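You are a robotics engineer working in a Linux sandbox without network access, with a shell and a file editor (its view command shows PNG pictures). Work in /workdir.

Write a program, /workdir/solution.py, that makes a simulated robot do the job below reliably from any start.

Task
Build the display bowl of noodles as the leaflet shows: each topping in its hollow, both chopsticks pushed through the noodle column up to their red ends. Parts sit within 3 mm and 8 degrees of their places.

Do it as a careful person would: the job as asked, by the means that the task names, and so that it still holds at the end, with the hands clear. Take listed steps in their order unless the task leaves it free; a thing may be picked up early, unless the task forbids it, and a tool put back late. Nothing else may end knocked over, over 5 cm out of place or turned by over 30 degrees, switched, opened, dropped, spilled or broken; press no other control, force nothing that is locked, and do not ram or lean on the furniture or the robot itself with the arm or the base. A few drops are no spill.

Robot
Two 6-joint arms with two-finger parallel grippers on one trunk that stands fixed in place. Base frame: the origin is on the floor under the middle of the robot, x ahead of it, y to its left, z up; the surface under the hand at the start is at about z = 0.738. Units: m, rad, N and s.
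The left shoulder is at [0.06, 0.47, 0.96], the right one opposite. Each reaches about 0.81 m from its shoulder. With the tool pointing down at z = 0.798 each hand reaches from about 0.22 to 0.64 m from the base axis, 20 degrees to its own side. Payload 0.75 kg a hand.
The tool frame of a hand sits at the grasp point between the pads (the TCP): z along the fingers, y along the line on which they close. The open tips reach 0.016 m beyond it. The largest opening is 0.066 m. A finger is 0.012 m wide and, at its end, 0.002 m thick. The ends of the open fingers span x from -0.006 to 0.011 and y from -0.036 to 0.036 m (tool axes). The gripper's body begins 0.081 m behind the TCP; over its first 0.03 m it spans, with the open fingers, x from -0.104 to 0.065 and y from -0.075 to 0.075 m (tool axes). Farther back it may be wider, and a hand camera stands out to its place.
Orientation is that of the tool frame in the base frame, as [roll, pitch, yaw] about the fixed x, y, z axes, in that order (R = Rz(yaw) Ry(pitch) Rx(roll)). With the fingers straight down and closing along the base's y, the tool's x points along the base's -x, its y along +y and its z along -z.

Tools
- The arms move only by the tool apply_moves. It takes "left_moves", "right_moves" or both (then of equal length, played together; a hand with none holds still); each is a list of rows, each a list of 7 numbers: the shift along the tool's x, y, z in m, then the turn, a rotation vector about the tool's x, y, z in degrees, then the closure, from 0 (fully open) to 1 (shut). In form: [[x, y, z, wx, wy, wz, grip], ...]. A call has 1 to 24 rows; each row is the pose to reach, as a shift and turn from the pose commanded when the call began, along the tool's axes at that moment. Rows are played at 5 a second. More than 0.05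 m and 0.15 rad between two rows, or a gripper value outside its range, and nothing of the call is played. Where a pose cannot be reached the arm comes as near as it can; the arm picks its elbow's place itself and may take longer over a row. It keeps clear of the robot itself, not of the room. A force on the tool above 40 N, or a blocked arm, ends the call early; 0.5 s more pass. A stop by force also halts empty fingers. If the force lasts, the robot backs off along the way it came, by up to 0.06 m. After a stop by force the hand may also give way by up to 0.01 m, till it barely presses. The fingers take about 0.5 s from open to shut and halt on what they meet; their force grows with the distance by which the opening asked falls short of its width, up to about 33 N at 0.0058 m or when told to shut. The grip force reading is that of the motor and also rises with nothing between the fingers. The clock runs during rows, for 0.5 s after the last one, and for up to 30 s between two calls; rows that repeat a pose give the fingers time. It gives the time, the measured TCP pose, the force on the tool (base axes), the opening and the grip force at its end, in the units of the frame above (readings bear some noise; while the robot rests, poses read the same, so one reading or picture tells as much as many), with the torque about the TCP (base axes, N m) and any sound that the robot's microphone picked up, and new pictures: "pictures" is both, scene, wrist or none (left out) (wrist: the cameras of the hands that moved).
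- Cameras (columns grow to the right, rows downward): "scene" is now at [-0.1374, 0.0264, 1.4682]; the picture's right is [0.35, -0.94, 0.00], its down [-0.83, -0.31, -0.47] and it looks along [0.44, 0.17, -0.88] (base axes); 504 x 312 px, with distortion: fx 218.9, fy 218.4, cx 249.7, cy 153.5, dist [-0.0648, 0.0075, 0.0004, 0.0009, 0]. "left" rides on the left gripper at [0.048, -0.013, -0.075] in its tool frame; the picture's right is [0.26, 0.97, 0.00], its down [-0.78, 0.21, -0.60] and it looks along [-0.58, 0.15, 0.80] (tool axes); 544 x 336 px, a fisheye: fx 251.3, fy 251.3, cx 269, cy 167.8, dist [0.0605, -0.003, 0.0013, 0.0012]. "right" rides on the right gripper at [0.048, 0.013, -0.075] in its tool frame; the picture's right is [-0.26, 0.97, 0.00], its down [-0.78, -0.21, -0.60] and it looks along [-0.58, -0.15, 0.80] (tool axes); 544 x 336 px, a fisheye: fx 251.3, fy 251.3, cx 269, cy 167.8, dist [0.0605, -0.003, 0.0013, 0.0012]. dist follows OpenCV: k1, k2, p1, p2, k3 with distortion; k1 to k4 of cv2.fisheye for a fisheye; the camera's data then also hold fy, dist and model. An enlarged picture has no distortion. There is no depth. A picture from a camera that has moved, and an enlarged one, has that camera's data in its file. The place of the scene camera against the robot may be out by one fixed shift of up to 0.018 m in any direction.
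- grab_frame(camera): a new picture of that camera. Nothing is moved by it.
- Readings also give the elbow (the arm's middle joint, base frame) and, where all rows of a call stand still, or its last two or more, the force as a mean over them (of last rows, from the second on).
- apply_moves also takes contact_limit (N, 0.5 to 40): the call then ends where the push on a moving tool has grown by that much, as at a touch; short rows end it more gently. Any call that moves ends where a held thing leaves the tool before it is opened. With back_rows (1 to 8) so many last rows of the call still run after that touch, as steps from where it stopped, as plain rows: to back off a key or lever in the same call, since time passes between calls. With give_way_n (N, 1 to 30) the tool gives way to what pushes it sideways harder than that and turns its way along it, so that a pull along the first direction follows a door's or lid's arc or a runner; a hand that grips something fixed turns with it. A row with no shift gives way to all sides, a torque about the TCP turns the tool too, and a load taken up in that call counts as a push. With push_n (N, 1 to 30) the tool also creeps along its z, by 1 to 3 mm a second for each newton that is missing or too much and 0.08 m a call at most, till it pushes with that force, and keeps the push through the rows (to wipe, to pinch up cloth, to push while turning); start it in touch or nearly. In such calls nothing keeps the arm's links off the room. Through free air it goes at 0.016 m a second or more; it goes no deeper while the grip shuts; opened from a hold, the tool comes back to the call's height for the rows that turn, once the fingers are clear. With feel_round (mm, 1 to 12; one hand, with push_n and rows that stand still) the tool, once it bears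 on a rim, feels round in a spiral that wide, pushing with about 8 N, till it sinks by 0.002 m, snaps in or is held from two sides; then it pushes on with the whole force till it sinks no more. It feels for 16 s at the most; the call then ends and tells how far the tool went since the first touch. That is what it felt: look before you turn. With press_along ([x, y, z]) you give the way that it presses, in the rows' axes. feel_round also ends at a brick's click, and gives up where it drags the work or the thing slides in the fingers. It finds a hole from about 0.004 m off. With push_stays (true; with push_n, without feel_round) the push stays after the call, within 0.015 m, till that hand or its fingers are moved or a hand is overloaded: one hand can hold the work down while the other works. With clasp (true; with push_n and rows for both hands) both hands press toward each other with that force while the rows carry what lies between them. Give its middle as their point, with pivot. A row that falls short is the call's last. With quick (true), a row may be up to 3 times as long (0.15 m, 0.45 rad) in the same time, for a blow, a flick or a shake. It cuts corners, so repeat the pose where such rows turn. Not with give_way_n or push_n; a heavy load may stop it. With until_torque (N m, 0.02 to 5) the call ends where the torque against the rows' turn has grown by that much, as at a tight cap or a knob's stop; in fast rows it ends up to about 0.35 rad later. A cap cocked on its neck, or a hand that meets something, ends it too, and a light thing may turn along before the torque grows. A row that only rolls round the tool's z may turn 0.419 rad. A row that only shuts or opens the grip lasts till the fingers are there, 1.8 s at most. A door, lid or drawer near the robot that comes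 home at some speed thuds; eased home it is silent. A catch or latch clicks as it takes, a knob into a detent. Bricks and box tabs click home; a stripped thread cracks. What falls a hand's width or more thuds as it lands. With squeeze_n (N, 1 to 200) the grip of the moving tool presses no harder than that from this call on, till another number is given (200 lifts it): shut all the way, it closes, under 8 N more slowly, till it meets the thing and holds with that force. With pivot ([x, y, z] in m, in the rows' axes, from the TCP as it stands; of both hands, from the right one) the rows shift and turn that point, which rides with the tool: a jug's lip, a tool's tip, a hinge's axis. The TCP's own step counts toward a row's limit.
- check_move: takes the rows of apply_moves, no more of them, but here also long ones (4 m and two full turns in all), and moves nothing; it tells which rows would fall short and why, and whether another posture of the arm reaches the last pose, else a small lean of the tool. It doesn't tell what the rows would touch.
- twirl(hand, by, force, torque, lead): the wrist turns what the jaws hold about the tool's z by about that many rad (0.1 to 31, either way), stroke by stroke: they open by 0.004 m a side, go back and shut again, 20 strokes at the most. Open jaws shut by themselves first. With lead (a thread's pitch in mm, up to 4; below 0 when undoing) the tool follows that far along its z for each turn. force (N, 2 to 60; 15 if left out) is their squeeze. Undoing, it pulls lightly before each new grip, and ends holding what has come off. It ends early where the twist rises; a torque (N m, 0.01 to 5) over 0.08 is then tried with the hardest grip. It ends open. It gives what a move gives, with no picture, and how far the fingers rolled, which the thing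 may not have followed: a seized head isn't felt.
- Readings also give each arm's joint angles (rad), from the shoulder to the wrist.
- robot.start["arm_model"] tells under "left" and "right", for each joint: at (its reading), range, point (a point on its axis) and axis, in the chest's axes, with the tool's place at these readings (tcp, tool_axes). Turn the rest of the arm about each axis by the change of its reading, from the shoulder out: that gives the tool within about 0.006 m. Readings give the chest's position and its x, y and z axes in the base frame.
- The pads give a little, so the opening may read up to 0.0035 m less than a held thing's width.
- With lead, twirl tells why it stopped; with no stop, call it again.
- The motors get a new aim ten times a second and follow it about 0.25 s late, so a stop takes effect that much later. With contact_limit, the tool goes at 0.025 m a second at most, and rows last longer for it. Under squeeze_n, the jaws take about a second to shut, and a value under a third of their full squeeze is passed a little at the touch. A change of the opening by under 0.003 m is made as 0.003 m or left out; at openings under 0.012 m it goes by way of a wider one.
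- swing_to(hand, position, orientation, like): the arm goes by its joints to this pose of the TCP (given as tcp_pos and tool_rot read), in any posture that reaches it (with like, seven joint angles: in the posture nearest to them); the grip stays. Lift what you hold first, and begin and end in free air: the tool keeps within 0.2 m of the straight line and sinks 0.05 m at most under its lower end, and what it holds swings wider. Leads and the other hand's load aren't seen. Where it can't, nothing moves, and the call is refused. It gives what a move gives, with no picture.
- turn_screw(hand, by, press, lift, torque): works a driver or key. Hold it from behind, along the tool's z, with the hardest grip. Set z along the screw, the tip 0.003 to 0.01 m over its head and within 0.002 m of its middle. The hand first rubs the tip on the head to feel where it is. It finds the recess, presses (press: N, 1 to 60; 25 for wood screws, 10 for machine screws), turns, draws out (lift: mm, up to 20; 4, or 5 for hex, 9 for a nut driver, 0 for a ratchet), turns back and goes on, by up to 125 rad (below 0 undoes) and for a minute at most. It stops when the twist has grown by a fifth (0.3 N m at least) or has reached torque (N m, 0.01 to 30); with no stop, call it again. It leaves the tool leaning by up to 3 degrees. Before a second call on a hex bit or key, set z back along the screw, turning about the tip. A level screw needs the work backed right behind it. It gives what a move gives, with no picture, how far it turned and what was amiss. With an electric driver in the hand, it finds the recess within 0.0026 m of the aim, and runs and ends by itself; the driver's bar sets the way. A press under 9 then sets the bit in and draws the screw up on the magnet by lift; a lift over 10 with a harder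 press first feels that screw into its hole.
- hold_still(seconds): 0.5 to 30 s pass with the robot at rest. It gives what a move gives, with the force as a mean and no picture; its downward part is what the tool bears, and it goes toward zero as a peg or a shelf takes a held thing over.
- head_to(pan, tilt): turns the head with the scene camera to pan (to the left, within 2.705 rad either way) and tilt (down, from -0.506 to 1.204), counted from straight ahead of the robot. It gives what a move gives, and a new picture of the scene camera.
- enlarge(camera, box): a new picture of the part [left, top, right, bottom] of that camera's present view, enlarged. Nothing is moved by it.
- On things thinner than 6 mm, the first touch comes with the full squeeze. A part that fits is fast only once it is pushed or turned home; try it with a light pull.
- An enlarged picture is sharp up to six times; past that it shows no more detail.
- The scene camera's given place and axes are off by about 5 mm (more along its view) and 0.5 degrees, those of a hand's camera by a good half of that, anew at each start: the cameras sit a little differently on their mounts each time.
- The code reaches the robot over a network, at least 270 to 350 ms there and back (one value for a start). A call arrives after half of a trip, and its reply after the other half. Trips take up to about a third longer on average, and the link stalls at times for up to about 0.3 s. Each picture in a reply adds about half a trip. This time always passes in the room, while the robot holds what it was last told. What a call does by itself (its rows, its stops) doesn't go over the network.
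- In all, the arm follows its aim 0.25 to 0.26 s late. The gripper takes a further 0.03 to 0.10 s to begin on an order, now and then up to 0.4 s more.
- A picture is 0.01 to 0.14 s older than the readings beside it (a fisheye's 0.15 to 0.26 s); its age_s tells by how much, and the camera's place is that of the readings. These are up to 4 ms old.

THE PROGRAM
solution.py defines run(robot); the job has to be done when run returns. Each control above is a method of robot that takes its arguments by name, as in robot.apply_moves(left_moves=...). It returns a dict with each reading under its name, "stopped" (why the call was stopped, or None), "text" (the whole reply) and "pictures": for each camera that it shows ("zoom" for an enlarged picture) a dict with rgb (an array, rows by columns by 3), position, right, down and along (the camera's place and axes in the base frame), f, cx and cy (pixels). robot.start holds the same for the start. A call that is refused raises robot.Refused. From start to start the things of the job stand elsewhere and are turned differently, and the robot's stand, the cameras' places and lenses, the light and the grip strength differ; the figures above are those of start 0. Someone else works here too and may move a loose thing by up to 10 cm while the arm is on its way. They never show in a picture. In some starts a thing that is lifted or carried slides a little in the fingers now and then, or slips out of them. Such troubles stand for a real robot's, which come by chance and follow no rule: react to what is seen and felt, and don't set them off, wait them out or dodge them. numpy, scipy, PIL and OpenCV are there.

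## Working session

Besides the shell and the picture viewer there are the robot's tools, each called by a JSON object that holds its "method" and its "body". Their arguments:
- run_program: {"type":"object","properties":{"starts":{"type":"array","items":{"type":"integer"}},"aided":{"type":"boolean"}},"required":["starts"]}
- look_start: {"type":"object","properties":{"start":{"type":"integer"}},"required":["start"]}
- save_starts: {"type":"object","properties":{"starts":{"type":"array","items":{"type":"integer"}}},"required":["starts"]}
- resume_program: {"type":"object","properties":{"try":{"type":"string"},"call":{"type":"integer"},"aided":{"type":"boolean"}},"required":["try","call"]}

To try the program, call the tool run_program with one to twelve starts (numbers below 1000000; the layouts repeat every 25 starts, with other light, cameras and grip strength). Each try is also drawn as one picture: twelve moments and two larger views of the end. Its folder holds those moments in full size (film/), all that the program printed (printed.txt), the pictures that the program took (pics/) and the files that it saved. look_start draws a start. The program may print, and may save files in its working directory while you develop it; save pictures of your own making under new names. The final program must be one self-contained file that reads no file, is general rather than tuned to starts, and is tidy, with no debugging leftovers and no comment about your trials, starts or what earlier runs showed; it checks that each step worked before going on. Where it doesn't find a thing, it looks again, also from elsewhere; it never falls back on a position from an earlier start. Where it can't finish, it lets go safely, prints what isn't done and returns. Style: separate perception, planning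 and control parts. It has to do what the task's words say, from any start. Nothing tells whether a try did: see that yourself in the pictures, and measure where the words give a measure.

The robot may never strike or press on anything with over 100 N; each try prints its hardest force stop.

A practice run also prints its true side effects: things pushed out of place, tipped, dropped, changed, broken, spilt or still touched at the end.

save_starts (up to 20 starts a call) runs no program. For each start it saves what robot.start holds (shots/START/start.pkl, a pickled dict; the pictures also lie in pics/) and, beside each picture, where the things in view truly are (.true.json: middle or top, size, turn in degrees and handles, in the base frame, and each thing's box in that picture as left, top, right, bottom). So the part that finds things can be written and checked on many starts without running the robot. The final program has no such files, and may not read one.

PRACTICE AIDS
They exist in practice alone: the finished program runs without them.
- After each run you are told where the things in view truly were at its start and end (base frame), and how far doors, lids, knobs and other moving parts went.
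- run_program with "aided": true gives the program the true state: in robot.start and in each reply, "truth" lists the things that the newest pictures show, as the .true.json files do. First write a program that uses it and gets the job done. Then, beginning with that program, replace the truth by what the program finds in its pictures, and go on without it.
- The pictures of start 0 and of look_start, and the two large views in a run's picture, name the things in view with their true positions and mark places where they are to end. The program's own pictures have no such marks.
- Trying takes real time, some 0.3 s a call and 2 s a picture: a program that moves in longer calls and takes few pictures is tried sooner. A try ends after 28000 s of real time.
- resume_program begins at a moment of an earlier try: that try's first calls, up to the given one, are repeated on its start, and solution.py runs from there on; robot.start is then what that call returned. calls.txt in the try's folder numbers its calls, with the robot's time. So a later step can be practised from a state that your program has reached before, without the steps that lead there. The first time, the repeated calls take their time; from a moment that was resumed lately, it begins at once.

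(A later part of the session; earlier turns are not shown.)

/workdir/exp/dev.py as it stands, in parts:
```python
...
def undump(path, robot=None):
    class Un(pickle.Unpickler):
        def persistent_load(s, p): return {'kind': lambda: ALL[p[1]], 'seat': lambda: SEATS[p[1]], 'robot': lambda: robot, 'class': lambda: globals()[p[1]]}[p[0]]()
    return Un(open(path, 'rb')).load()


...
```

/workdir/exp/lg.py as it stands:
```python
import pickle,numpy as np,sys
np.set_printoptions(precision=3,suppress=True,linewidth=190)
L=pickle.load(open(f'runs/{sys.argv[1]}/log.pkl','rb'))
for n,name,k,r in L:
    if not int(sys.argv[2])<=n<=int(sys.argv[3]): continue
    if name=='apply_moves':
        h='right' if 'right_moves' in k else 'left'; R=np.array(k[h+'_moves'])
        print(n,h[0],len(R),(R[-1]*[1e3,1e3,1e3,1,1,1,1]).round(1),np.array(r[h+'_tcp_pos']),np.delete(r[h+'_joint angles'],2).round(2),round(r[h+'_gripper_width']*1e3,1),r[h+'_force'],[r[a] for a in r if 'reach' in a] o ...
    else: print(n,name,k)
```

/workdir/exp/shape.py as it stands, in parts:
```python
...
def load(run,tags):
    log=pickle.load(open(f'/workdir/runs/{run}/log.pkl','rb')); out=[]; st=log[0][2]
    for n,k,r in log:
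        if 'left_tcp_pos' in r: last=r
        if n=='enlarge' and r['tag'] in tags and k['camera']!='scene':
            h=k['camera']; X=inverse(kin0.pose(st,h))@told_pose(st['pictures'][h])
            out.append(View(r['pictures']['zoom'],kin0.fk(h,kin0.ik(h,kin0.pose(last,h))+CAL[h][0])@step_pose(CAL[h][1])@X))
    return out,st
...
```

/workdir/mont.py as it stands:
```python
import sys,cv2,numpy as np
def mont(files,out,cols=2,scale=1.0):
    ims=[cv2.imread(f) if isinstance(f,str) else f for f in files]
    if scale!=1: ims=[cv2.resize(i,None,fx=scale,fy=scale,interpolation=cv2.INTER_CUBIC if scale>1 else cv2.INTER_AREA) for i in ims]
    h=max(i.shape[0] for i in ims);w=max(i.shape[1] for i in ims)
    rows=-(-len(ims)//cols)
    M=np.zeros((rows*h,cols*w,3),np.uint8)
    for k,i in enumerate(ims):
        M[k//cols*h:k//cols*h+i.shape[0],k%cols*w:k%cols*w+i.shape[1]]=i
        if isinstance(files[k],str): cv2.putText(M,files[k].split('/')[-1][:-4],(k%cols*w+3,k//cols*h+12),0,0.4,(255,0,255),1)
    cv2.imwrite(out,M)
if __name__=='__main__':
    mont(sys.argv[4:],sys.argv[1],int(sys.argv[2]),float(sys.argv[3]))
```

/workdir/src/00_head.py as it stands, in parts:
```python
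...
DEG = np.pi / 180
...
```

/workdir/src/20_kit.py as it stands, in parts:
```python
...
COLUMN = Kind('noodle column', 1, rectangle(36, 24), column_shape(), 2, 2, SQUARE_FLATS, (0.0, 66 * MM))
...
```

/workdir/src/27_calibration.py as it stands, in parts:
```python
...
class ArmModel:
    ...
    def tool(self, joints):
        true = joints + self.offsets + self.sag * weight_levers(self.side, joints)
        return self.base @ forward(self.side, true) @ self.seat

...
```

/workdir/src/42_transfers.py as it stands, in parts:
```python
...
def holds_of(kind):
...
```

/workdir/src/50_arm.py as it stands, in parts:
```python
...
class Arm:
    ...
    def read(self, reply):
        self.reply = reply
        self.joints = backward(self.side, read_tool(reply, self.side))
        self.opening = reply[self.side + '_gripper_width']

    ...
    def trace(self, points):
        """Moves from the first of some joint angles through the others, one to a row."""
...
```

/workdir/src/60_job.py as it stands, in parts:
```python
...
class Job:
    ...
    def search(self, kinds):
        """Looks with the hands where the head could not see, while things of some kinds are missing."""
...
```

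```bash
cd /workdir && python3 exp/lg.py 027_start4 472 478; python3 exp/lg.py 027_start4 489 497; echo; python3 exp/lg.py 027_start8 408 413;  python3 exp/lg.py 027_start8 425 432; echo; python3 exp/lg.py 027_start3 436 441; echo;  python3 exp/lg.py 027_start6 80 87; python3 exp/lg.py 027_start6 241 246; grep -n -E "column" runs/027_start{4,8}/trace.txt | grep -E "standing|picked"; sed -n 218,268p runs/027_start12/trace.txt | grep -v -E "bowl|held" | cut -c1-120
```

```text
472 l 21 [ 265.5  393.9 -194.5  -21.   -19.3   -6.5    0. ] [0.247 0.57  1.049] [-0.48 -0.48  2.07 -0.01  1.57 -0.52] 65.8 [7.6, 3.0, 3.3]  
473 r 2 [0.  0.  0.  0.  0.  0.  0.4] [ 0.254 -0.535  1.049] [-0.29 -0.5   2.08 -0.03  1.58 -0.33] 39.8 [0.6, 0.5, -2.2]  
474 r 17 [-160.7  357.2  127.9   -0.5   18.5    0.5    0.4] [ 0.398 -0.178  0.907] [0.64 0.59 1.25 0.17 1.61 0.6 ] 39.8 [-10.2, -7.2, -0.5]  
475 enlarge {'camera': 'right', 'box': [185, 40, 348, 203]}
476 r 1 [-1.6  1.4  0.4 -0.4 -0.4 -0.7  0.4] [ 0.4   -0.177  0.905] [0.64 0.59 1.25 0.17 1.59 0.58] 39.8 [-4.4, -4.0, 1.0]  
477 r 11 [-26.5   1.4  77.9   0.1   0.3  -0.    0.4] [ 0.403 -0.174  0.827] [0.64 0.7  1.33 0.18 1.4  0.55] 39.8 [2.1, 1.8, 4.3]  
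478 r 1 [-1.6  0.6 -9.9 -0.5 -1.   0.1  0.4] [ 0.403 -0.174  0.828] [0.64 0.7  1.33 0.18 1.4  0.55] 39.8 [-8.1, -6.7, -1.0]  
489 enlarge {'camera': 'scene', 'box': [310, 92, 441, 173]}
490 grab_frame {'camera': 'scene'}
491 enlarge {'camera': 'scene', 'box': [178, 146, 303, 223]}
492 l 12 [-206.5 -218.8   65.3    4.7    4.    -1.     0. ] [0.439 0.347 0.976] [0.27 0.21 1.59 0.08 1.42 0.24] 65.8 [-10.8, 3.4, -2.1]  
493 l 12 [  58.8 -288.5   88.5   -2.1    6.    -1.5    0. ] [0.369 0.057 0.912] [0.87 0.72 0.99 0.15 1.56 0.85] 65.8 [-12.3, 13.2, -1.5]  
494 enlarge {'camera': 'left', 'box': [200, 86, 337, 223]}
495 l 6 [-14.9  37.7 -20.8  17.1   9.7   9.8   0. ] [0.39  0.093 0.916] [0.67 0.64 1.18 0.47 1.48 0.45] 65.8 [16.2, -13.1, -1.2]  
496 enlarge {'camera': 'left', 'box': [205, 87, 341, 223]}
497 l 21 [ 265.5  394.6 -197.3  -20.7  -18.9   -6.4    0. ] [0.248 0.57  1.046] [-0.47 -0.48  2.07 -0.01  1.56 -0.52] 65.8 [7.2, 2.5, 2.9]  

408 r 14 [-255.7   80.    63.3    5.9   -0.5  -85.4    0.2] [ 0.491 -0.465  0.973] [ 0.04  0.24  1.54 -0.05  1.31 -1.5 ] 51.9 [-12.1, -0.1, -2.2]  
409 r 14 [-276.2  -82.5   71.6    4.9    2.7  -83.5    0.2] [ 0.584 -0.192  0.892] [ 0.52  0.91  0.69 -0.1   1.45 -2.49] 51.9 [-19.3, -11.4, -1.8]  
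410 enlarge {'camera': 'right', 'box': [166, 13, 350, 197]}
411 r 11 [-10.2   1.9  82.4   0.8   0.6  -2.2   0.2] [ 0.589 -0.192  0.814] [ 0.52  0.96  0.86 -0.1   1.19 -2.51] 51.9 [3.2, 2.3, 4.5]  
412 r 1 [  4.2  -4.1 -11.9   0.9   0.9   0.3   0.2] [ 0.589 -0.192  0.814] [ 0.52  0.96  0.86 -0.1   1.19 -2.51] 51.9 [-6.4, -4.1, -1.4]  
413 r 16 [ -25.6  249.3 -115.7   -5.4   -2.5   74.4    0.2] [ 0.526 -0.434  0.923] [ 0.1   0.39  1.5  -0.05  1.19 -1.65] 51.9 [15.6, 0.8, -1.9]  
425 grab_frame {'camera': 'scene'}
426 enlarge {'camera': 'scene', 'box': [177, 151, 304, 229]}
427 l 13 [-216.2 -248.    39.    12.5   -4.9  -26.1    0. ] [0.441 0.303 0.967] [0.39 0.16 1.69 0.04 1.2  0.79] 65.9 [-9.8, 3.8, -1.1]  
428 l 13 [ 206.3 -244.2   82.     5.    10.1  -24.6    0. ] [ 0.36  -0.007  0.899] [0.96 0.66 1.13 0.15 1.16 1.74] 65.9 [-8.2, 13.5, -0.6]  
429 enlarge {'camera': 'left', 'box': [200, 93, 338, 231]}
430 l 6 [-40.3  -9.4  -5.3  -7.4  18.7  -8.8   0. ] [0.393 0.015 0.9  ] [0.76 0.76 1.03 0.53 1.32 1.59] 65.9 [-13.4, 11.8, 0.0]  
431 enlarge {'camera': 'left', 'box': [196, 98, 333, 235]}
432 l 13 [-202.2  142.6 -200.1    1.7  -19.6   30.3    0. ] [0.439 0.318 0.969] [0.27 0.18 1.66 0.24 1.29 0.65] 65.9 [12.2, -3.4, 0.4]  

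436 l 21 [-365.6 -323.2  218.     5.2  -12.8   97.7    0.7] [0.631 0.246 0.84 ] [ 0.32  1.03  0.64  0.17  1.35 -1.39] 20.0 [-7.6, 3.0, 2.4]  
437 enlarge {'camera': 'left', 'box': [179, 0, 372, 193]}
438 l 1 [ 0.2 -3.8  0.1  1.1  0.2  2.5  0.7] [0.627 0.247 0.838] [ 0.32  1.03  0.64  0.17  1.37 -1.44] 20.0 [-18.8, 5.1, 0.5]  
439 l 1 [ 1.7  3.6  0.4 -1.   0.5  0.1  0.7] [0.63  0.248 0.837] [ 0.32  1.04  0.63  0.16  1.36 -1.44] 20.0 [-3.6, 0.7, 2.3]  
440 l 8 [ 9.9 -4.7 48.6 -0.  -1.4 -0.7  0.7] [0.632 0.249 0.792] [ 0.31  1.08  0.7   0.19  1.23 -1.47] 20.0 [4.7, -1.7, 3.5]  
441 l 1 [ -3.7   5.  -12.   -1.2  -0.    0.2   0.7] [0.631 0.249 0.792] [ 0.31  1.08  0.7   0.19  1.24 -1.46] 20.0 [-10.0, 3.6, -1.2]  

80 l 2 [0.  0.  0.  0.  0.  0.  0.6] [0.326 0.245 0.796] [ 0.72  0.33  2.12 -0.05  0.69 -2.31] 26.0 [3.0, -3.4, -6.9]  
81 l 20 [  36.7  334.3  -55.1  -22.3  -15.9 -125.4    0.6] [ 0.387 -0.086  0.858] [ 1.06  0.9   0.86 -0.07  0.98  0.22] 26.0 [-9.9, 18.3, -0.3]  
82 l 6 [15.8  6.  38.1 -0.1  0.4 -0.6  0.6] [ 0.39  -0.085  0.818] [ 1.05  0.96  0.87 -0.08  0.91  0.23] 26.0 [-5.4, 9.9, 6.9]  
83 l 1 [-16.3  -7.9 -21.8   1.   -2.6  -0.1   0.6] [ 0.389 -0.09   0.822] [ 1.06  0.96  0.87 -0.07  0.91  0.24] 26.0 [0.8, -1.3, -6.3]  
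84 l 1 [ 1.5  7.5  1.2 -0.8  0.3  0.7  0.6] [ 0.392 -0.088  0.824] [ 1.05  0.96  0.87 -0.08  0.9   0.22] 26.0 [11.0, -18.5, -5.0]  
85 l 1 [17.3 -2.8 17.9 -0.4  2.7 -0.4  0.6] [ 0.388 -0.087  0.821] [ 1.06  0.96  0.88 -0.08  0.91  0.24] 26.0 [1.8, -2.1, 1.9]  
86 l 1 [ -9.4  -0.1 -10.3   0.4  -1.5  -0.2   0.6] [ 0.388 -0.086  0.82 ] [ 1.06  0.96  0.88 -0.08  0.91  0.24] 26.0 [-4.7, 8.8, -2.5]  
87 l 16 [ 127.1  320.5 -184.6  -11.    10.6  -21.2    0.6] [0.508 0.267 0.928] [ 0.44  0.37  1.53 -0.03  1.02  0.  ] 26.0 [13.0, -6.0, -2.3]  
241 l 14 [289.1 -19.5 104.2  23.1 -10.1  -9.6   0. ] [0.447 0.233 0.801] [ 0.55  0.58  1.62  0.    0.95 -1.34] 65.2 [0.7, -1.4, 3.2]  
242 enlarge {'camera': 'left', 'box': [189, 5, 368, 184]}
243 l 3 [ 1.7 -0.9 15.4  0.4  0.4  0.   0. ] [0.446 0.234 0.786] [ 0.55  0.61  1.62  0.    0.93 -1.34] 65.2 [0.3, -1.4, 3.6]  
244 l 6 [-1.6 -0.3 29.5 -0.1  0.1  0.1  0. ] [0.447 0.235 0.755] [ 0.55  0.68  1.62  0.    0.86 -1.34] 65.2 [0.4, -0.1, 4.0]  
245 l 3 [0. 0. 0. 0. 0. 0. 1.] [0.446 0.235 0.755] [ 0.55  0.68  1.63  0.    0.86 -1.34] 0.0 [-0.2, -0.2, 2.7]  
246 l 1 [-1.2  4.4 -7.3 -0.9 -0.5 -0.1  1. ] [0.446 0.235 0.755] [ 0.55  0.68  1.63  0.01  0.86 -1.34] 0.0 [-0.9, 0.7, -0.8]  
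runs/027_start4/trace.txt:225:[475]   standing noodle column 0.84 (-0.3 0.6 -1.1 0.0 0.0 -0.0)
runs/027_start4/trace.txt:250:[500]   standing noodle column 0.83 (0.5 -1.5 -0.9 -0.4 -0.1 -0.0)
runs/027_start4/trace.txt:251:[505]   picked noodle column w 35.5 cost 0.7 pitch 20 bank 0 14
runs/027_start8/trace.txt:211:[410]   standing noodle column 0.72 (-0.0 3.0 -1.9 0.6 0.3 2.8)
runs/027_start8/trace.txt:236:[435]   standing noodle column 0.84 (0.9 -1.0 -0.1 0.3 0.2 -0.4)
runs/027_start8/trace.txt:237:[441]   picked noodle column w 35.9 cost 0.7 pitch -10 bank 0 14
[446]   seated spring onion 0.64 (-0.0 -0.6 -0.0 -0.0 0.0 -0.3)
[446]   seated mushroom 0.66 (-0.1 -0.0 0.1 -0.0 -0.0 -0.3)
[446]   seated seaweed sheet 0.90 (0.6 0.2 0.0 1.3 -0.9 0.8)
[446]   seated seaweed sheet 0.93 (-0.6 0.3 -0.0 1.3 0.8 -1.1)
[446]   seated butter cube 0.66 (-0.3 0.3 -0.1 0.0 0.0 -0.9)
[446] MOVE noodle column right (633.9 -214.7) [14] t=897.9
[449]   standing noodle column 0.92 (-0.3 0.2 -1.9 0.0 0.1 0.6)
[453]   picked noodle column w 21.4 cost 0.7 pitch 20 bank 0 14
[458]   enter 0 False (3.5 -2.3 0.4 -0.5 -0.7 -0.3) [11.5, 14.6, 2.8]
[463]   edge (0.1 0.1 0.9)
[467]   enter 1 False (1.7 -3.7 -0.7 -0.6 -0.5 -0.1) [-11.2, -14.7, 1.8]
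[472]   edge (0.0 0.0 0.3)
[477]   enter 2 False (3.0 -2.5 0.1 -0.4 -0.7 -0.4) [13.2, 15.9, 0.8]
[482]   edge (0.0 0.0 0.5)
[487]   enter 3 False (1.6 -3.9 -0.2 -0.5 -0.6 -0.2) [-10.8, -15.0, 2.1]
[492]   edge (0.0 0.0 0.5)
[495]   enter 4 False (3.5 -2.0 -0.3 -0.2 -1.0 -0.1) [12.5, 16.0, 1.9]
[500]   edge (0.1 0.1 1.1)
[502]   enter 5 False (1.8 -2.2 -0.4 -0.6 -0.6 -0.0) [-11.5, -15.1, 3.8]
Looking again: the noodle column does not go in.
[509]   let go (263.6 254.6 -72.9) [-4.3, -2.3, 5.6]
[523]   missing [] 1097
[525]   seated fish cake 0.91 (-0.1 0.1 0.0 -0.0 -0.0 -0.3)
[525]   seated fish cake 0.89 (-0.3 -0.3 -0.1 -0.0 0.0 -0.1)
[525]   seated bamboo shoot 0.46 (0.1 0.8 0.0 0.0 0.0 -0.5)
[525]   seated bamboo shoot 0.53 (0.0 0.9 0.0 -0.0 -0.0 0.7)
[525]   seated egg half 0.85 (-0.2 0.2 0.1 0.0 0.0 -0.8)
[525]   seated egg half 0.82 (0.1 -0.0 0.0 -0.0 0.0 -0.0)
[525]   seated pork slice 0.87 (-0.1 0.2 -0.2 0.0 0.0 0.0)
[525]   seated pork slice 0.85 (0.1 -0.1 0.0 0.0 -0.0 0.0)
[525]   seated pork slice 0.88 (0.2 0.2 -0.1 0.0 -0.0 0.0)
[525]   seated sweetcorn 0.67 (-0.4 -0.8 -0.1 -0.0 -0.0 -0.0)
[525]   seated spring onion 0.64 (-0.0 -0.6 -0.0 -0.0 0.0 -0.4)
[525]   seated mushroom 0.65 (-0.1 -0.0 0.1 -0.0 -0.0 -0.3)
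[525]   seated seaweed sheet 0.90 (0.7 0.2 0.0 1.3 -0.9 0.8)
[525]   seated seaweed sheet 0.93 (-0.7 0.3 -0.0 1.3 0.8 -1.1)
```

```bash
cd /workdir && python3 - <<'E'
import re,collections,glob
st=collections.defaultdict(list)
for f in sorted(glob.glob('runs/027_start*/trace.txt')):
    kind=None; row=[]
    for l in open(f):
        m=re.search(r'picked (.*?) w',l)
        if m: kind=m.group(1)
        m=re.search(r'enter (\d) True',l)
        if m: st[kind].append(int(m.group(1))); row.append(m.group(1))
    print(f,''.join(row))
for k,v in st.items(): print(k,''.join(map(str,v)))
E
python3 exp/lg.py 027_start12 454 468; python3 mont.py /tmp/m.png 3 0.8 runs/027_start12/v0455_held0.jpg runs/027_start12/v0460_held0.jpg runs/027_start12/v0449_stand.jpg
```

```text
runs/027_start0/trace.txt 0000000001000000
runs/027_start1/trace.txt 0000000001001000
runs/027_start12/trace.txt 0000000000001000
runs/027_start19/trace.txt 0000000000001000
runs/027_start2/trace.txt 0000000000000100
runs/027_start3/trace.txt 1000000000002000
runs/027_start38/trace.txt 00000000
runs/027_start4/trace.txt 0000000001001000
runs/027_start6/trace.txt 0000000000000100
runs/027_start7/trace.txt 0000000001001100
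runs/027_start8/trace.txt 0000000001000000
runs/027_start9/trace.txt 1000100000000000
bamboo shoot 000000000010000000000010
fish cake 000000000000000000000000
pork slice 000000000000000000000000000000000000
egg half 00000000000000000000010
spring onion 10000010110
sweetcorn 00000000000
mushroom 01000000000
butter cube 01110210100
seaweed sheet 0000000010000010100000
noodle column 00000000000
454 r 17 [  56.3 -356.4  -50.2   16.2   -2.1  -38.4    1. ] [0.365 0.026 0.912] [0.93 0.69 1.06 0.29 1.15 2.33] 21.4 [1.2, 1.6, 3.1]  
455 enlarge {'camera': 'right', 'box': [194, 35, 360, 201]}
456 r 4 [-2.8 11.8 10.9  1.4 -2.3  0.9  1. ] [0.373 0.029 0.896] [0.92 0.77 0.96 0.28 1.22 2.34] 21.4 [-12.0, -15.0, -2.2]  
457 r 1 [ 1.7 -2.4 -0.2  0.7  0.6 -0.3  1. ] [0.372 0.03  0.897] [0.92 0.78 0.95 0.29 1.23 2.34] 21.4 [-12.2, -15.0, -3.3]  
458 r 10 [-0.6 -6.1  1.5 -4.4  3.  -1.5  1. ] [0.37  0.029 0.891] [0.93 0.7  1.11 0.28 1.06 2.31] 21.4 [11.5, 14.6, 2.8]  
459 r 3 [ 11.5   3.3 -21.5  -0.9   0.6   0.    1. ] [0.369 0.029 0.9  ] [0.93 0.7  1.1  0.28 1.08 2.33] 21.4 [2.1, 3.0, -7.8]  
460 enlarge {'camera': 'right', 'box': [190, 33, 358, 201]}
461 r 3 [-2.2 -5.3  6.9 -0.1 -0.4  0.2  1. ] [0.365 0.03  0.899] [0.94 0.7  1.1  0.27 1.08 2.33] 21.4 [6.0, 8.5, -5.0]  
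462 r 5 [-10.9  -2.7  26.5   1.1  -1.    0.3   1. ] [0.364 0.033 0.891] [0.95 0.7  1.12 0.27 1.05 2.33] 21.4 [-0.5, -2.5, 5.4]  
463 r 3 [ 11.8   5.8 -30.9  -1.6   1.3  -0.4   1. ] [0.365 0.031 0.896] [0.94 0.69 1.11 0.27 1.06 2.33] 21.4 [2.2, 2.8, -7.5]  
464 r 4 [-9.5 -1.7  3.6 -2.9  2.4 -0.7  1. ] [0.365 0.025 0.895] [0.94 0.63 1.24 0.28 0.94 2.3 ] 21.4 [11.7, 16.0, -3.4]  
465 r 1 [-1.1  1.9 -0.  -0.5 -0.4  0.1  1. ] [0.366 0.023 0.894] [0.94 0.63 1.25 0.26 0.93 2.3 ] 21.4 [3.9, 7.1, -5.3]  
466 r 1 [ 1.9 -1.3 -0.   0.4  0.6 -0.2  1. ] [0.366 0.024 0.895] [0.94 0.63 1.25 0.27 0.92 2.3 ] 21.4 [9.4, 12.5, -3.5]  
467 r 10 [-6.9  3.2 23.3  3.7 -3.5  1.3  1. ] [0.372 0.029 0.891] [0.93 0.7  1.12 0.27 1.04 2.32] 21.4 [-11.2, -14.7, 1.8]  
468 r 3 [ 13.9   3.  -33.4  -1.4   1.3  -0.4   1. ] [0.373 0.028 0.903] [0.93 0.69 1.1  0.26 1.07 2.33] 21.4 [1.7, 2.6, -8.5]  
```

View /tmp/m.png

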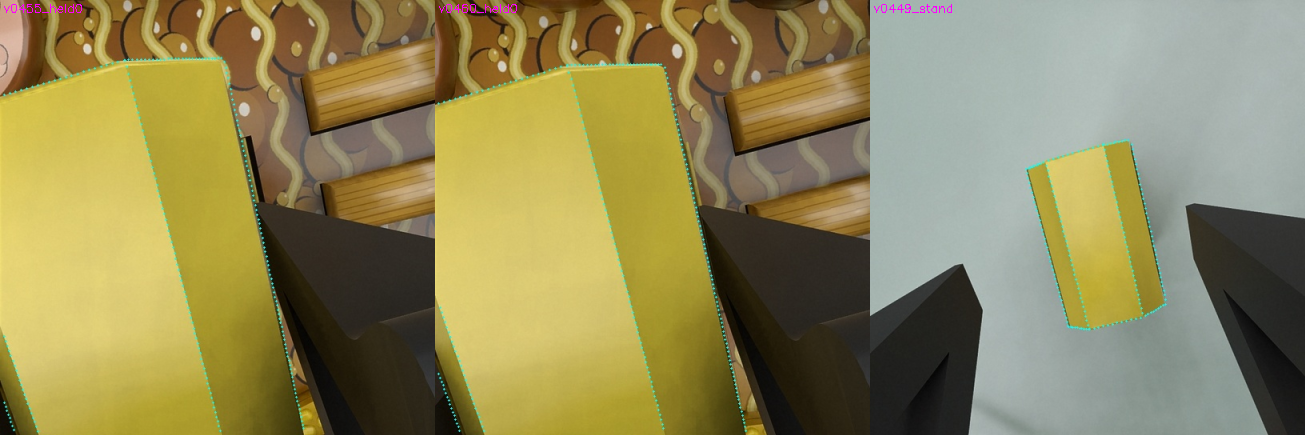

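```bash
cd /workdir && for s in 0 1 2 3 4 6 7 8 9 12 19; do grep -A3 -E "picked noodle" runs/027_start$s/trace.txt | grep -v bowl | cut -c7-100 | tr '\n' '|'; echo; done; cat exp/lib.py exp/devlib.py; python3 - <<'E'
exec(open('exp/devlib.py').read())
n,job,more=undump('runs/027_start12/snap446.pkl')
m=job.hands.models['right']
for h in holds_of(COLUMN)[22:33]:
    c=(h.tool@m.mount)[:3,3]; print(round(np.arcsin(h.tool[2,0])/DEG), c*1e3)
E
```

```text
  picked noodle column w 21.3 cost 1.5 pitch 30 bank 0 14|  held 0.92 (-0.5 2.0 -0.0 0.7 0.4 0.3) sd (3.5 0.3 2.0 0.2 1.1 0.2)|  enter 0 True (-0.9 1.4 -13.4 0.3 0.4 -0.1) [10.6, 14.2, -4.7]|
 picked noodle column w 35.5 cost 5.0 pitch -0 bank 0 None| held 0.90 (0.0 -0.2 -1.7 0.2 0.0 0.2) sd (0.1 0.1 0.9 0.0 0.1 0.5)| let go (64.2 433.7 -70.1) [-2.5, -0.2, 11.3]|OVE pork slice left (275.3 59.6) [] t=140.9||  picked noodle column w 21.3 cost 0.7 pitch 20 bank 0 14|  held 0.73 (-1.0 -0.6 -1.1 -0.5 0.3 0.3) sd (0.2 0.1 0.3 0.1 0.1 0.1)|  enter 0 True (-0.9 0.4 -10.3 0.2 0.0 0.1) [16.2, 21.2, -2.7]|
  picked noodle column w 21.3 cost 0.8 pitch 20 bank 0 14|  held 0.71 (-1.3 -0.8 -0.9 -0.7 0.6 -0.1) sd (0.2 0.1 0.3 0.1 0.2 0.1)|  enter 0 True (-0.3 -0.1 -5.4 -0.2 -0.0 -0.0) [16.6, 22.1, -1.5]|
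  picked noodle column w 21.5 cost 0.6 pitch 20 bank 0 14|  held 0.77 (-0.2 0.5 -0.5 0.7 -0.0 -0.2) sd (0.2 0.1 0.3 0.1 0.2 0.1)|  enter 0 True (-0.0 -0.1 -11.0 -0.4 -0.5 -0.1) [16.1, 19.2, -3.0]|
  picked noodle column w 35.5 cost 0.7 pitch 20 bank 0 14|  held 0.92 (0.1 1.3 -3.7 -0.1 0.0 -0.2) sd (0.2 0.7 0.5 0.6 0.0 0.2)|  enter 0 True (-0.2 0.2 -7.4 -0.3 0.1 -0.0) [11.6, 24.5, -1.6]|
  picked noodle column w 35.8 cost 0.2 pitch 10 bank 0 14|  held 0.84 (0.2 0.5 -0.4 0.2 -0.1 0.3) sd (0.2 0.1 0.4 0.1 0.1 0.3)|  enter 0 True (1.1 -0.7 -8.1 0.3 -0.2 -0.0) [13.7, 23.7, -3.5]|
 picked noodle column w 35.8 cost 5.0 pitch -0 bank 0 None| held 0.89 (0.2 -0.1 -1.3 0.1 -0.2 0.2) sd (0.1 0.1 0.3 0.0 0.1 0.4)| let go (-510.1 -58.7 -71.4) [3.1, -0.8, 9.2]|RAG right [348.05  34.62] -9.9||  picked noodle column w 21.3 cost 0.2 pitch 10 bank 0 14|  held 0.77 (-0.5 0.1 0.1 0.2 0.3 -1.1) sd (0.1 0.1 0.1 0.1 0.1 0.1)|  enter 0 True (0.4 -0.0 -10.0 -0.1 0.1 0.1) [15.4, 24.1, -2.5]|
  picked noodle column w 35.9 cost 0.7 pitch -10 bank 0 14|  held 0.89 (-1.6 -0.4 1.3 0.4 1.4 0.2) sd (0.1 0.1 0.3 0.2 0.1 0.7)|  enter 0 True (-0.4 0.7 -9.5 0.0 0.2 0.3) [12.2, 21.8, -2.1]|
  picked noodle column w 21.2 cost 0.2 pitch 10 bank 0 14|  held 0.76 (-0.0 0.8 0.0 0.7 -0.0 -0.1) sd (0.1 0.1 0.1 0.1 0.1 0.1)|  enter 0 True (0.2 -0.3 -7.9 0.4 -0.2 0.3) [14.0, 20.3, -2.2]|
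  picked noodle column w 21.4 cost 0.7 pitch 20 bank 0 14|  held 0.84 (-0.0 3.5 -0.7 1.5 0.1 -0.2) sd (0.6 0.2 0.2 0.2 0.6 0.1)|  enter 0 False (3.5 -2.3 0.4 -0.5 -0.7 -0.3) [11.5, 14.6, 2.8]||  picked noodle column w 21.4 cost 1.9 pitch -20 bank 0 14|  held 0.77 (0.3 -0.7 1.0 0.0 1.1 -0.3) sd (0.2 0.1 0.3 0.1 0.2 0.3)|  enter 0 True (0.1 -0.2 -10.5 0.2 0.2 -0.0) [13.5, 18.7, -3.5]|
  picked noodle column w 21.3 cost 1.4 pitch 30 bank 0 14|  held 0.76 (1.6 -0.8 -2.0 -0.5 0.2 0.1) sd (0.3 0.1 0.2 0.1 0.4 0.2)|  enter 0 True (-0.2 -0.1 -10.9 -0.2 0.1 0.2) [16.7, 24.2, -4.0]|
import sys,pickle,glob; sys.path.insert(0,'/workdir'); sys.path.insert(0,'/workdir/exp')
for f in sorted(glob.glob('/workdir/src/*.py')): exec(compile(open(f).read(),f,'exec'))
from mont import mont
np.set_printoptions(precision=2,suppress=True,linewidth=170)
exec(open('/workdir/exp/lib.py').read())
_s=open('/workdir/exp/dev.py').read(); exec(_s[:_s.index('def spy(')])

def r1(v): return '(' + ' '.join(f'{x:.1f}' for x in v) + ')'
-50 [-98.16  11.41  90.33]
-40 [-92.44  11.41 107.  ]
-30 [-83.92  11.41 122.43]
-20 [-72.84  11.41 136.15]
-10 [-59.55  11.41 147.73]
0 [-44.46  11.41 156.83]
10 [-28.01  11.41 163.17]
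20 [-10.71  11.41 166.56]
30 [  6.91  11.41 166.89]
40 [ 24.33  11.41 164.16]
50 [ 41.    11.41 158.44]
```

```bash
cd /workdir && python3 - <<'E'
import json,glob
f=sorted(glob.glob('shots/7/pics/*.true.json'))
print(f)
for g in f:
    d=json.load(open(g))
    d=d if isinstance(d,list) else d.get('things',d)
    print(len(d))
    for e in (d[:2] if 'scene' in g else d[-3:]): print(str(e)[:330])
E
cat exp/sub.py; cat src/34_bowl.py | sed -n 60,153p
```

```text
['shots/7/pics/000_left.true.json', 'shots/7/pics/000_right.true.json', 'shots/7/pics/000_scene.true.json']
16
{'name': 'plastic bamboo shoot', 'centre': [0.371, -0.39, 0.746], 'size': [0.04, 0.015, 0.017], 'yaw': 26.0, 'tilt': 0, 'foot_top_z': [0.737, 0.754], 'box': [-9, 45, 13, 72]}
{'name': 'plastic seaweed sheet', 'centre': [0.485, 0.296, 0.775], 'size': [0.042, 0.004, 0.068], 'yaw': -87.0, 'tilt': 0, 'foot_top_z': [0.741, 0.809], 'box': [285, 140, 309, 158]}
{'name': 'plastic seaweed sheet', 'centre': [0.481, 0.376, 0.775], 'size': [0.042, 0.004, 0.068], 'yaw': -87.0, 'tilt': 0, 'foot_top_z': [0.741, 0.809], 'box': [322, 144, 341, 161]}
16
{'name': 'plastic bamboo shoot', 'centre': [0.371, -0.39, 0.746], 'size': [0.04, 0.015, 0.017], 'yaw': 26.0, 'tilt': 0, 'foot_top_z': [0.737, 0.754], 'box': [93, 128, 119, 154]}
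{'name': 'plastic seaweed sheet', 'centre': [0.485, 0.296, 0.775], 'size': [0.042, 0.004, 0.068], 'yaw': -87.0, 'tilt': 0, 'foot_top_z': [0.741, 0.809], 'box': [486, 98, 524, 122]}
{'name': 'plastic seaweed sheet', 'centre': [0.481, 0.376, 0.775], 'size': [0.042, 0.004, 0.068], 'yaw': -87.0, 'tilt': 0, 'foot_top_z': [0.741, 0.809], 'box': [513, 89, 550, 112]}
16
{'name': 'red display bowl', 'centre': [0.395, 0.059, 0.78], 'size': [0.27, 0.27, 0.085], 'yaw': 90.0, 'tilt': 0, 'foot_top_z': [0.737, 0.822], 'box': [202, 116, 287, 184]}
{'name': 'plastic pork slice', 'centre': [0.287, 0.254, 0.746], 'size': [0.049, 0.049, 0.016], 'yaw': -43.0, 'tilt': 0, 'foot_top_z': [0.738, 0.754], 'box': [174, 175, 189, 190]}
def sub(f,a,b,n=1):
    f='/workdir/src/'+[x for x in __import__('os').listdir('/workdir/src') if x.startswith(f)][0] if len(f)==2 else f
    s=open(f).read(); assert a in s,(f,a); open(f,'w').write(s.replace(a,b,n))
def cut(f,a,b,new=''):
    f='/workdir/src/'+[x for x in __import__('os').listdir('/workdir/src') if x.startswith(f)][0] if len(f)==2 else f
    s=open(f).read(); i=s.index(a); j=s.index(b,i+1) if b else len(s); open(f,'w').write(s[:i]+new+s[j:]); return s[i:j]
def fit_empty_bowl(views, rough):
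    """The exact pose of the bowl, by the edges of its hollows."""
    leeway = np.r_[np.full(3, 20 * MM), 1 * DEG, 1 * DEG, 5 * DEG]
    fit = fit_edges(views, BOWL, rough, leeway, 7 * MM)
    return fit_edges(views, BOWL, fit.pose, leeway, 2 * MM)


class Noodles:
    """The pattern on the bowl's surface as a map, by which any camera can place the bowl."""
    HALF = 128 * MM
    STAGES = ((1.0 * MM, 20), (0.4 * MM, 14))

    def __init__(self, views, bowl):
        self.maps = []
        for step, _ in self.STAGES:
            layers = [self.flatten(view, bowl, step) for view in views]
            count = np.maximum(sum(valid for _, valid in layers), 1)
            self.maps.append((sum(detail for detail, _ in layers) / count).astype(np.float32))

    def flatten(self, view, bowl, step, covered=None, beyond=0.0):
        half = self.HALF + beyond
        picture, valid = flat_picture(view, bowl, half, step)
        if not beyond:
            valid &= length(flat_grid(half, step)) < NOODLE_RADIUS
        if step < 0.5 * MM:
            valid &= cv2.dilate(hollows_picture(half, step), np.ones((3, 3))) < 0.01
        if covered is not None:
            hidden = covered(view, moved(bowl, flat_grid(half, 2 * MM))).astype(np.float32)
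            valid &= cv2.resize(hidden, valid.shape) < 0.01
        green = picture[..., 1]
        return fine_detail(green, valid, max(0.8, 0.5 * MM / step), 2.5 * MM / step + 1).astype(np.float32), valid

    def matches(self, view, bowl, stage, reach, covered):
        """Spots on the map, and the pixels at which the view shows them."""
        step, size = self.STAGES[stage]
        known, span = self.maps[stage], int(np.ceil(reach / step)) + 1
        seen, valid = self.flatten(view, bowl, step, covered, span * step if stage == 0 else 0.0)
        if stage:
            seen, valid = np.pad(seen, span), np.pad(valid, span)
        spots, shifts = [], []
        for row, column in itertools.product(range(size, len(known) - size, size), repeat=2):
            patch = known[row - size:row + size + 1, column - size:column + size + 1]
            window = np.s_[row - size:row + size + 2 * span + 1, column - size:column + size + 2 * span + 1]
            if (patch != 0).mean() < 0.6 or valid[window].mean() < (0.5 if stage else 0.2):
                continue
            scores = cv2.matchTemplate(seen[window] + np.float32(0.01), patch, cv2.TM_CCORR_NORMED)
            _, best, _, (x, y) = cv2.minMaxLoc(scores)
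            if best < (0.65 if stage else 0.5) or not 0 < min(x, y) <= max(x, y) < 2 * span:
                continue
            slope_y, slope_x = np.gradient(scores[y - 1:y + 2, x - 1:x + 2])
            cross = (slope_x[2, 1] - slope_x[0, 1]) / 2
            bend = np.array([[scores[y, x - 1] + scores[y, x + 1] - 2 * best, cross],
                             [cross, scores[y - 1, x] + scores[y + 1, x] - 2 * best]])
            fraction = -np.linalg.solve(bend - 1e-6 * np.eye(2), [slope_x[1, 1], slope_y[1, 1]])
            if np.abs(fraction).max() < 1:
                spots.append((np.array([column, row]) - (len(known) - 1) / 2) * step)
                shifts.append((np.array([x, y]) - span + fraction) * step)
        return np.reshape(spots, (-1, 2)), np.reshape(shifts, (-1, 2))

    def locate(self, view, bowl, leeway, reach=3 * MM, covered=None):
        """The bowl's pose from a guess; the support is the number of spots that agree."""
        prior, agreed, spread = bowl, 0, None
        rounds = [(0, reach, 3 * MM), (0, 6 * MM, 1.2 * MM)] * (reach > 4 * MM)
        for stage, span, slack in rounds + [(1, 3.5 * MM, 0.8 * MM), (1, 1.2 * MM, 0.35 * MM)]:
            spots, shifts = self.matches(view, bowl, stage, span, covered)
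            if len(spots) < 5:
                return Fit(prior, 0)
            _, good = cv2.estimateAffinePartial2D(spots / MM, (spots + shifts) / MM, ransacReprojThreshold=slack / MM)
            good = good.ravel() > 0
            if good.sum() < 5:
                return Fit(prior, 0)
            spots, shown, guess = at_height(spots, 0), moved(bowl, at_height(spots + shifts, 0)), bowl
            if stage:
                good[:] = True

            def misses(step):
                pose = guess @ step_pose(step)
                off = np.cross(unit(moved(pose, spots[good]) - view.eye), shown[good] - view.eye)
                return np.r_[off.ravel() / (0.4 * slack), step_between(prior, pose) / leeway]

            result = least_squares(misses, np.zeros(6), loss='cauchy', x_scale=[MM] * 3 + [DEG] * 3, max_nfev=20)
            bowl = guess @ step_pose(result.x)
            agreed = int((length(result.fun[:-6].reshape(-1, 3)) < 2).sum())
            spread = np.linalg.inv(result.jac.T @ result.jac + 1e-9 * np.eye(6))
        return Fit(bowl, agreed, spread)

    def spot(self, view, near, reach):
        """The rough pose of the bowl, turned any way, within a reach of where it was."""
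        step = self.STAGES[0][0]
        seen, _ = self.flatten(view, near, step, beyond=reach)
        score, pose = match_turned(seen + np.float32(0.05), self.maps[0], step, np.arange(0, 360, 2) * DEG)
        return Fit(near @ pose, score)
```

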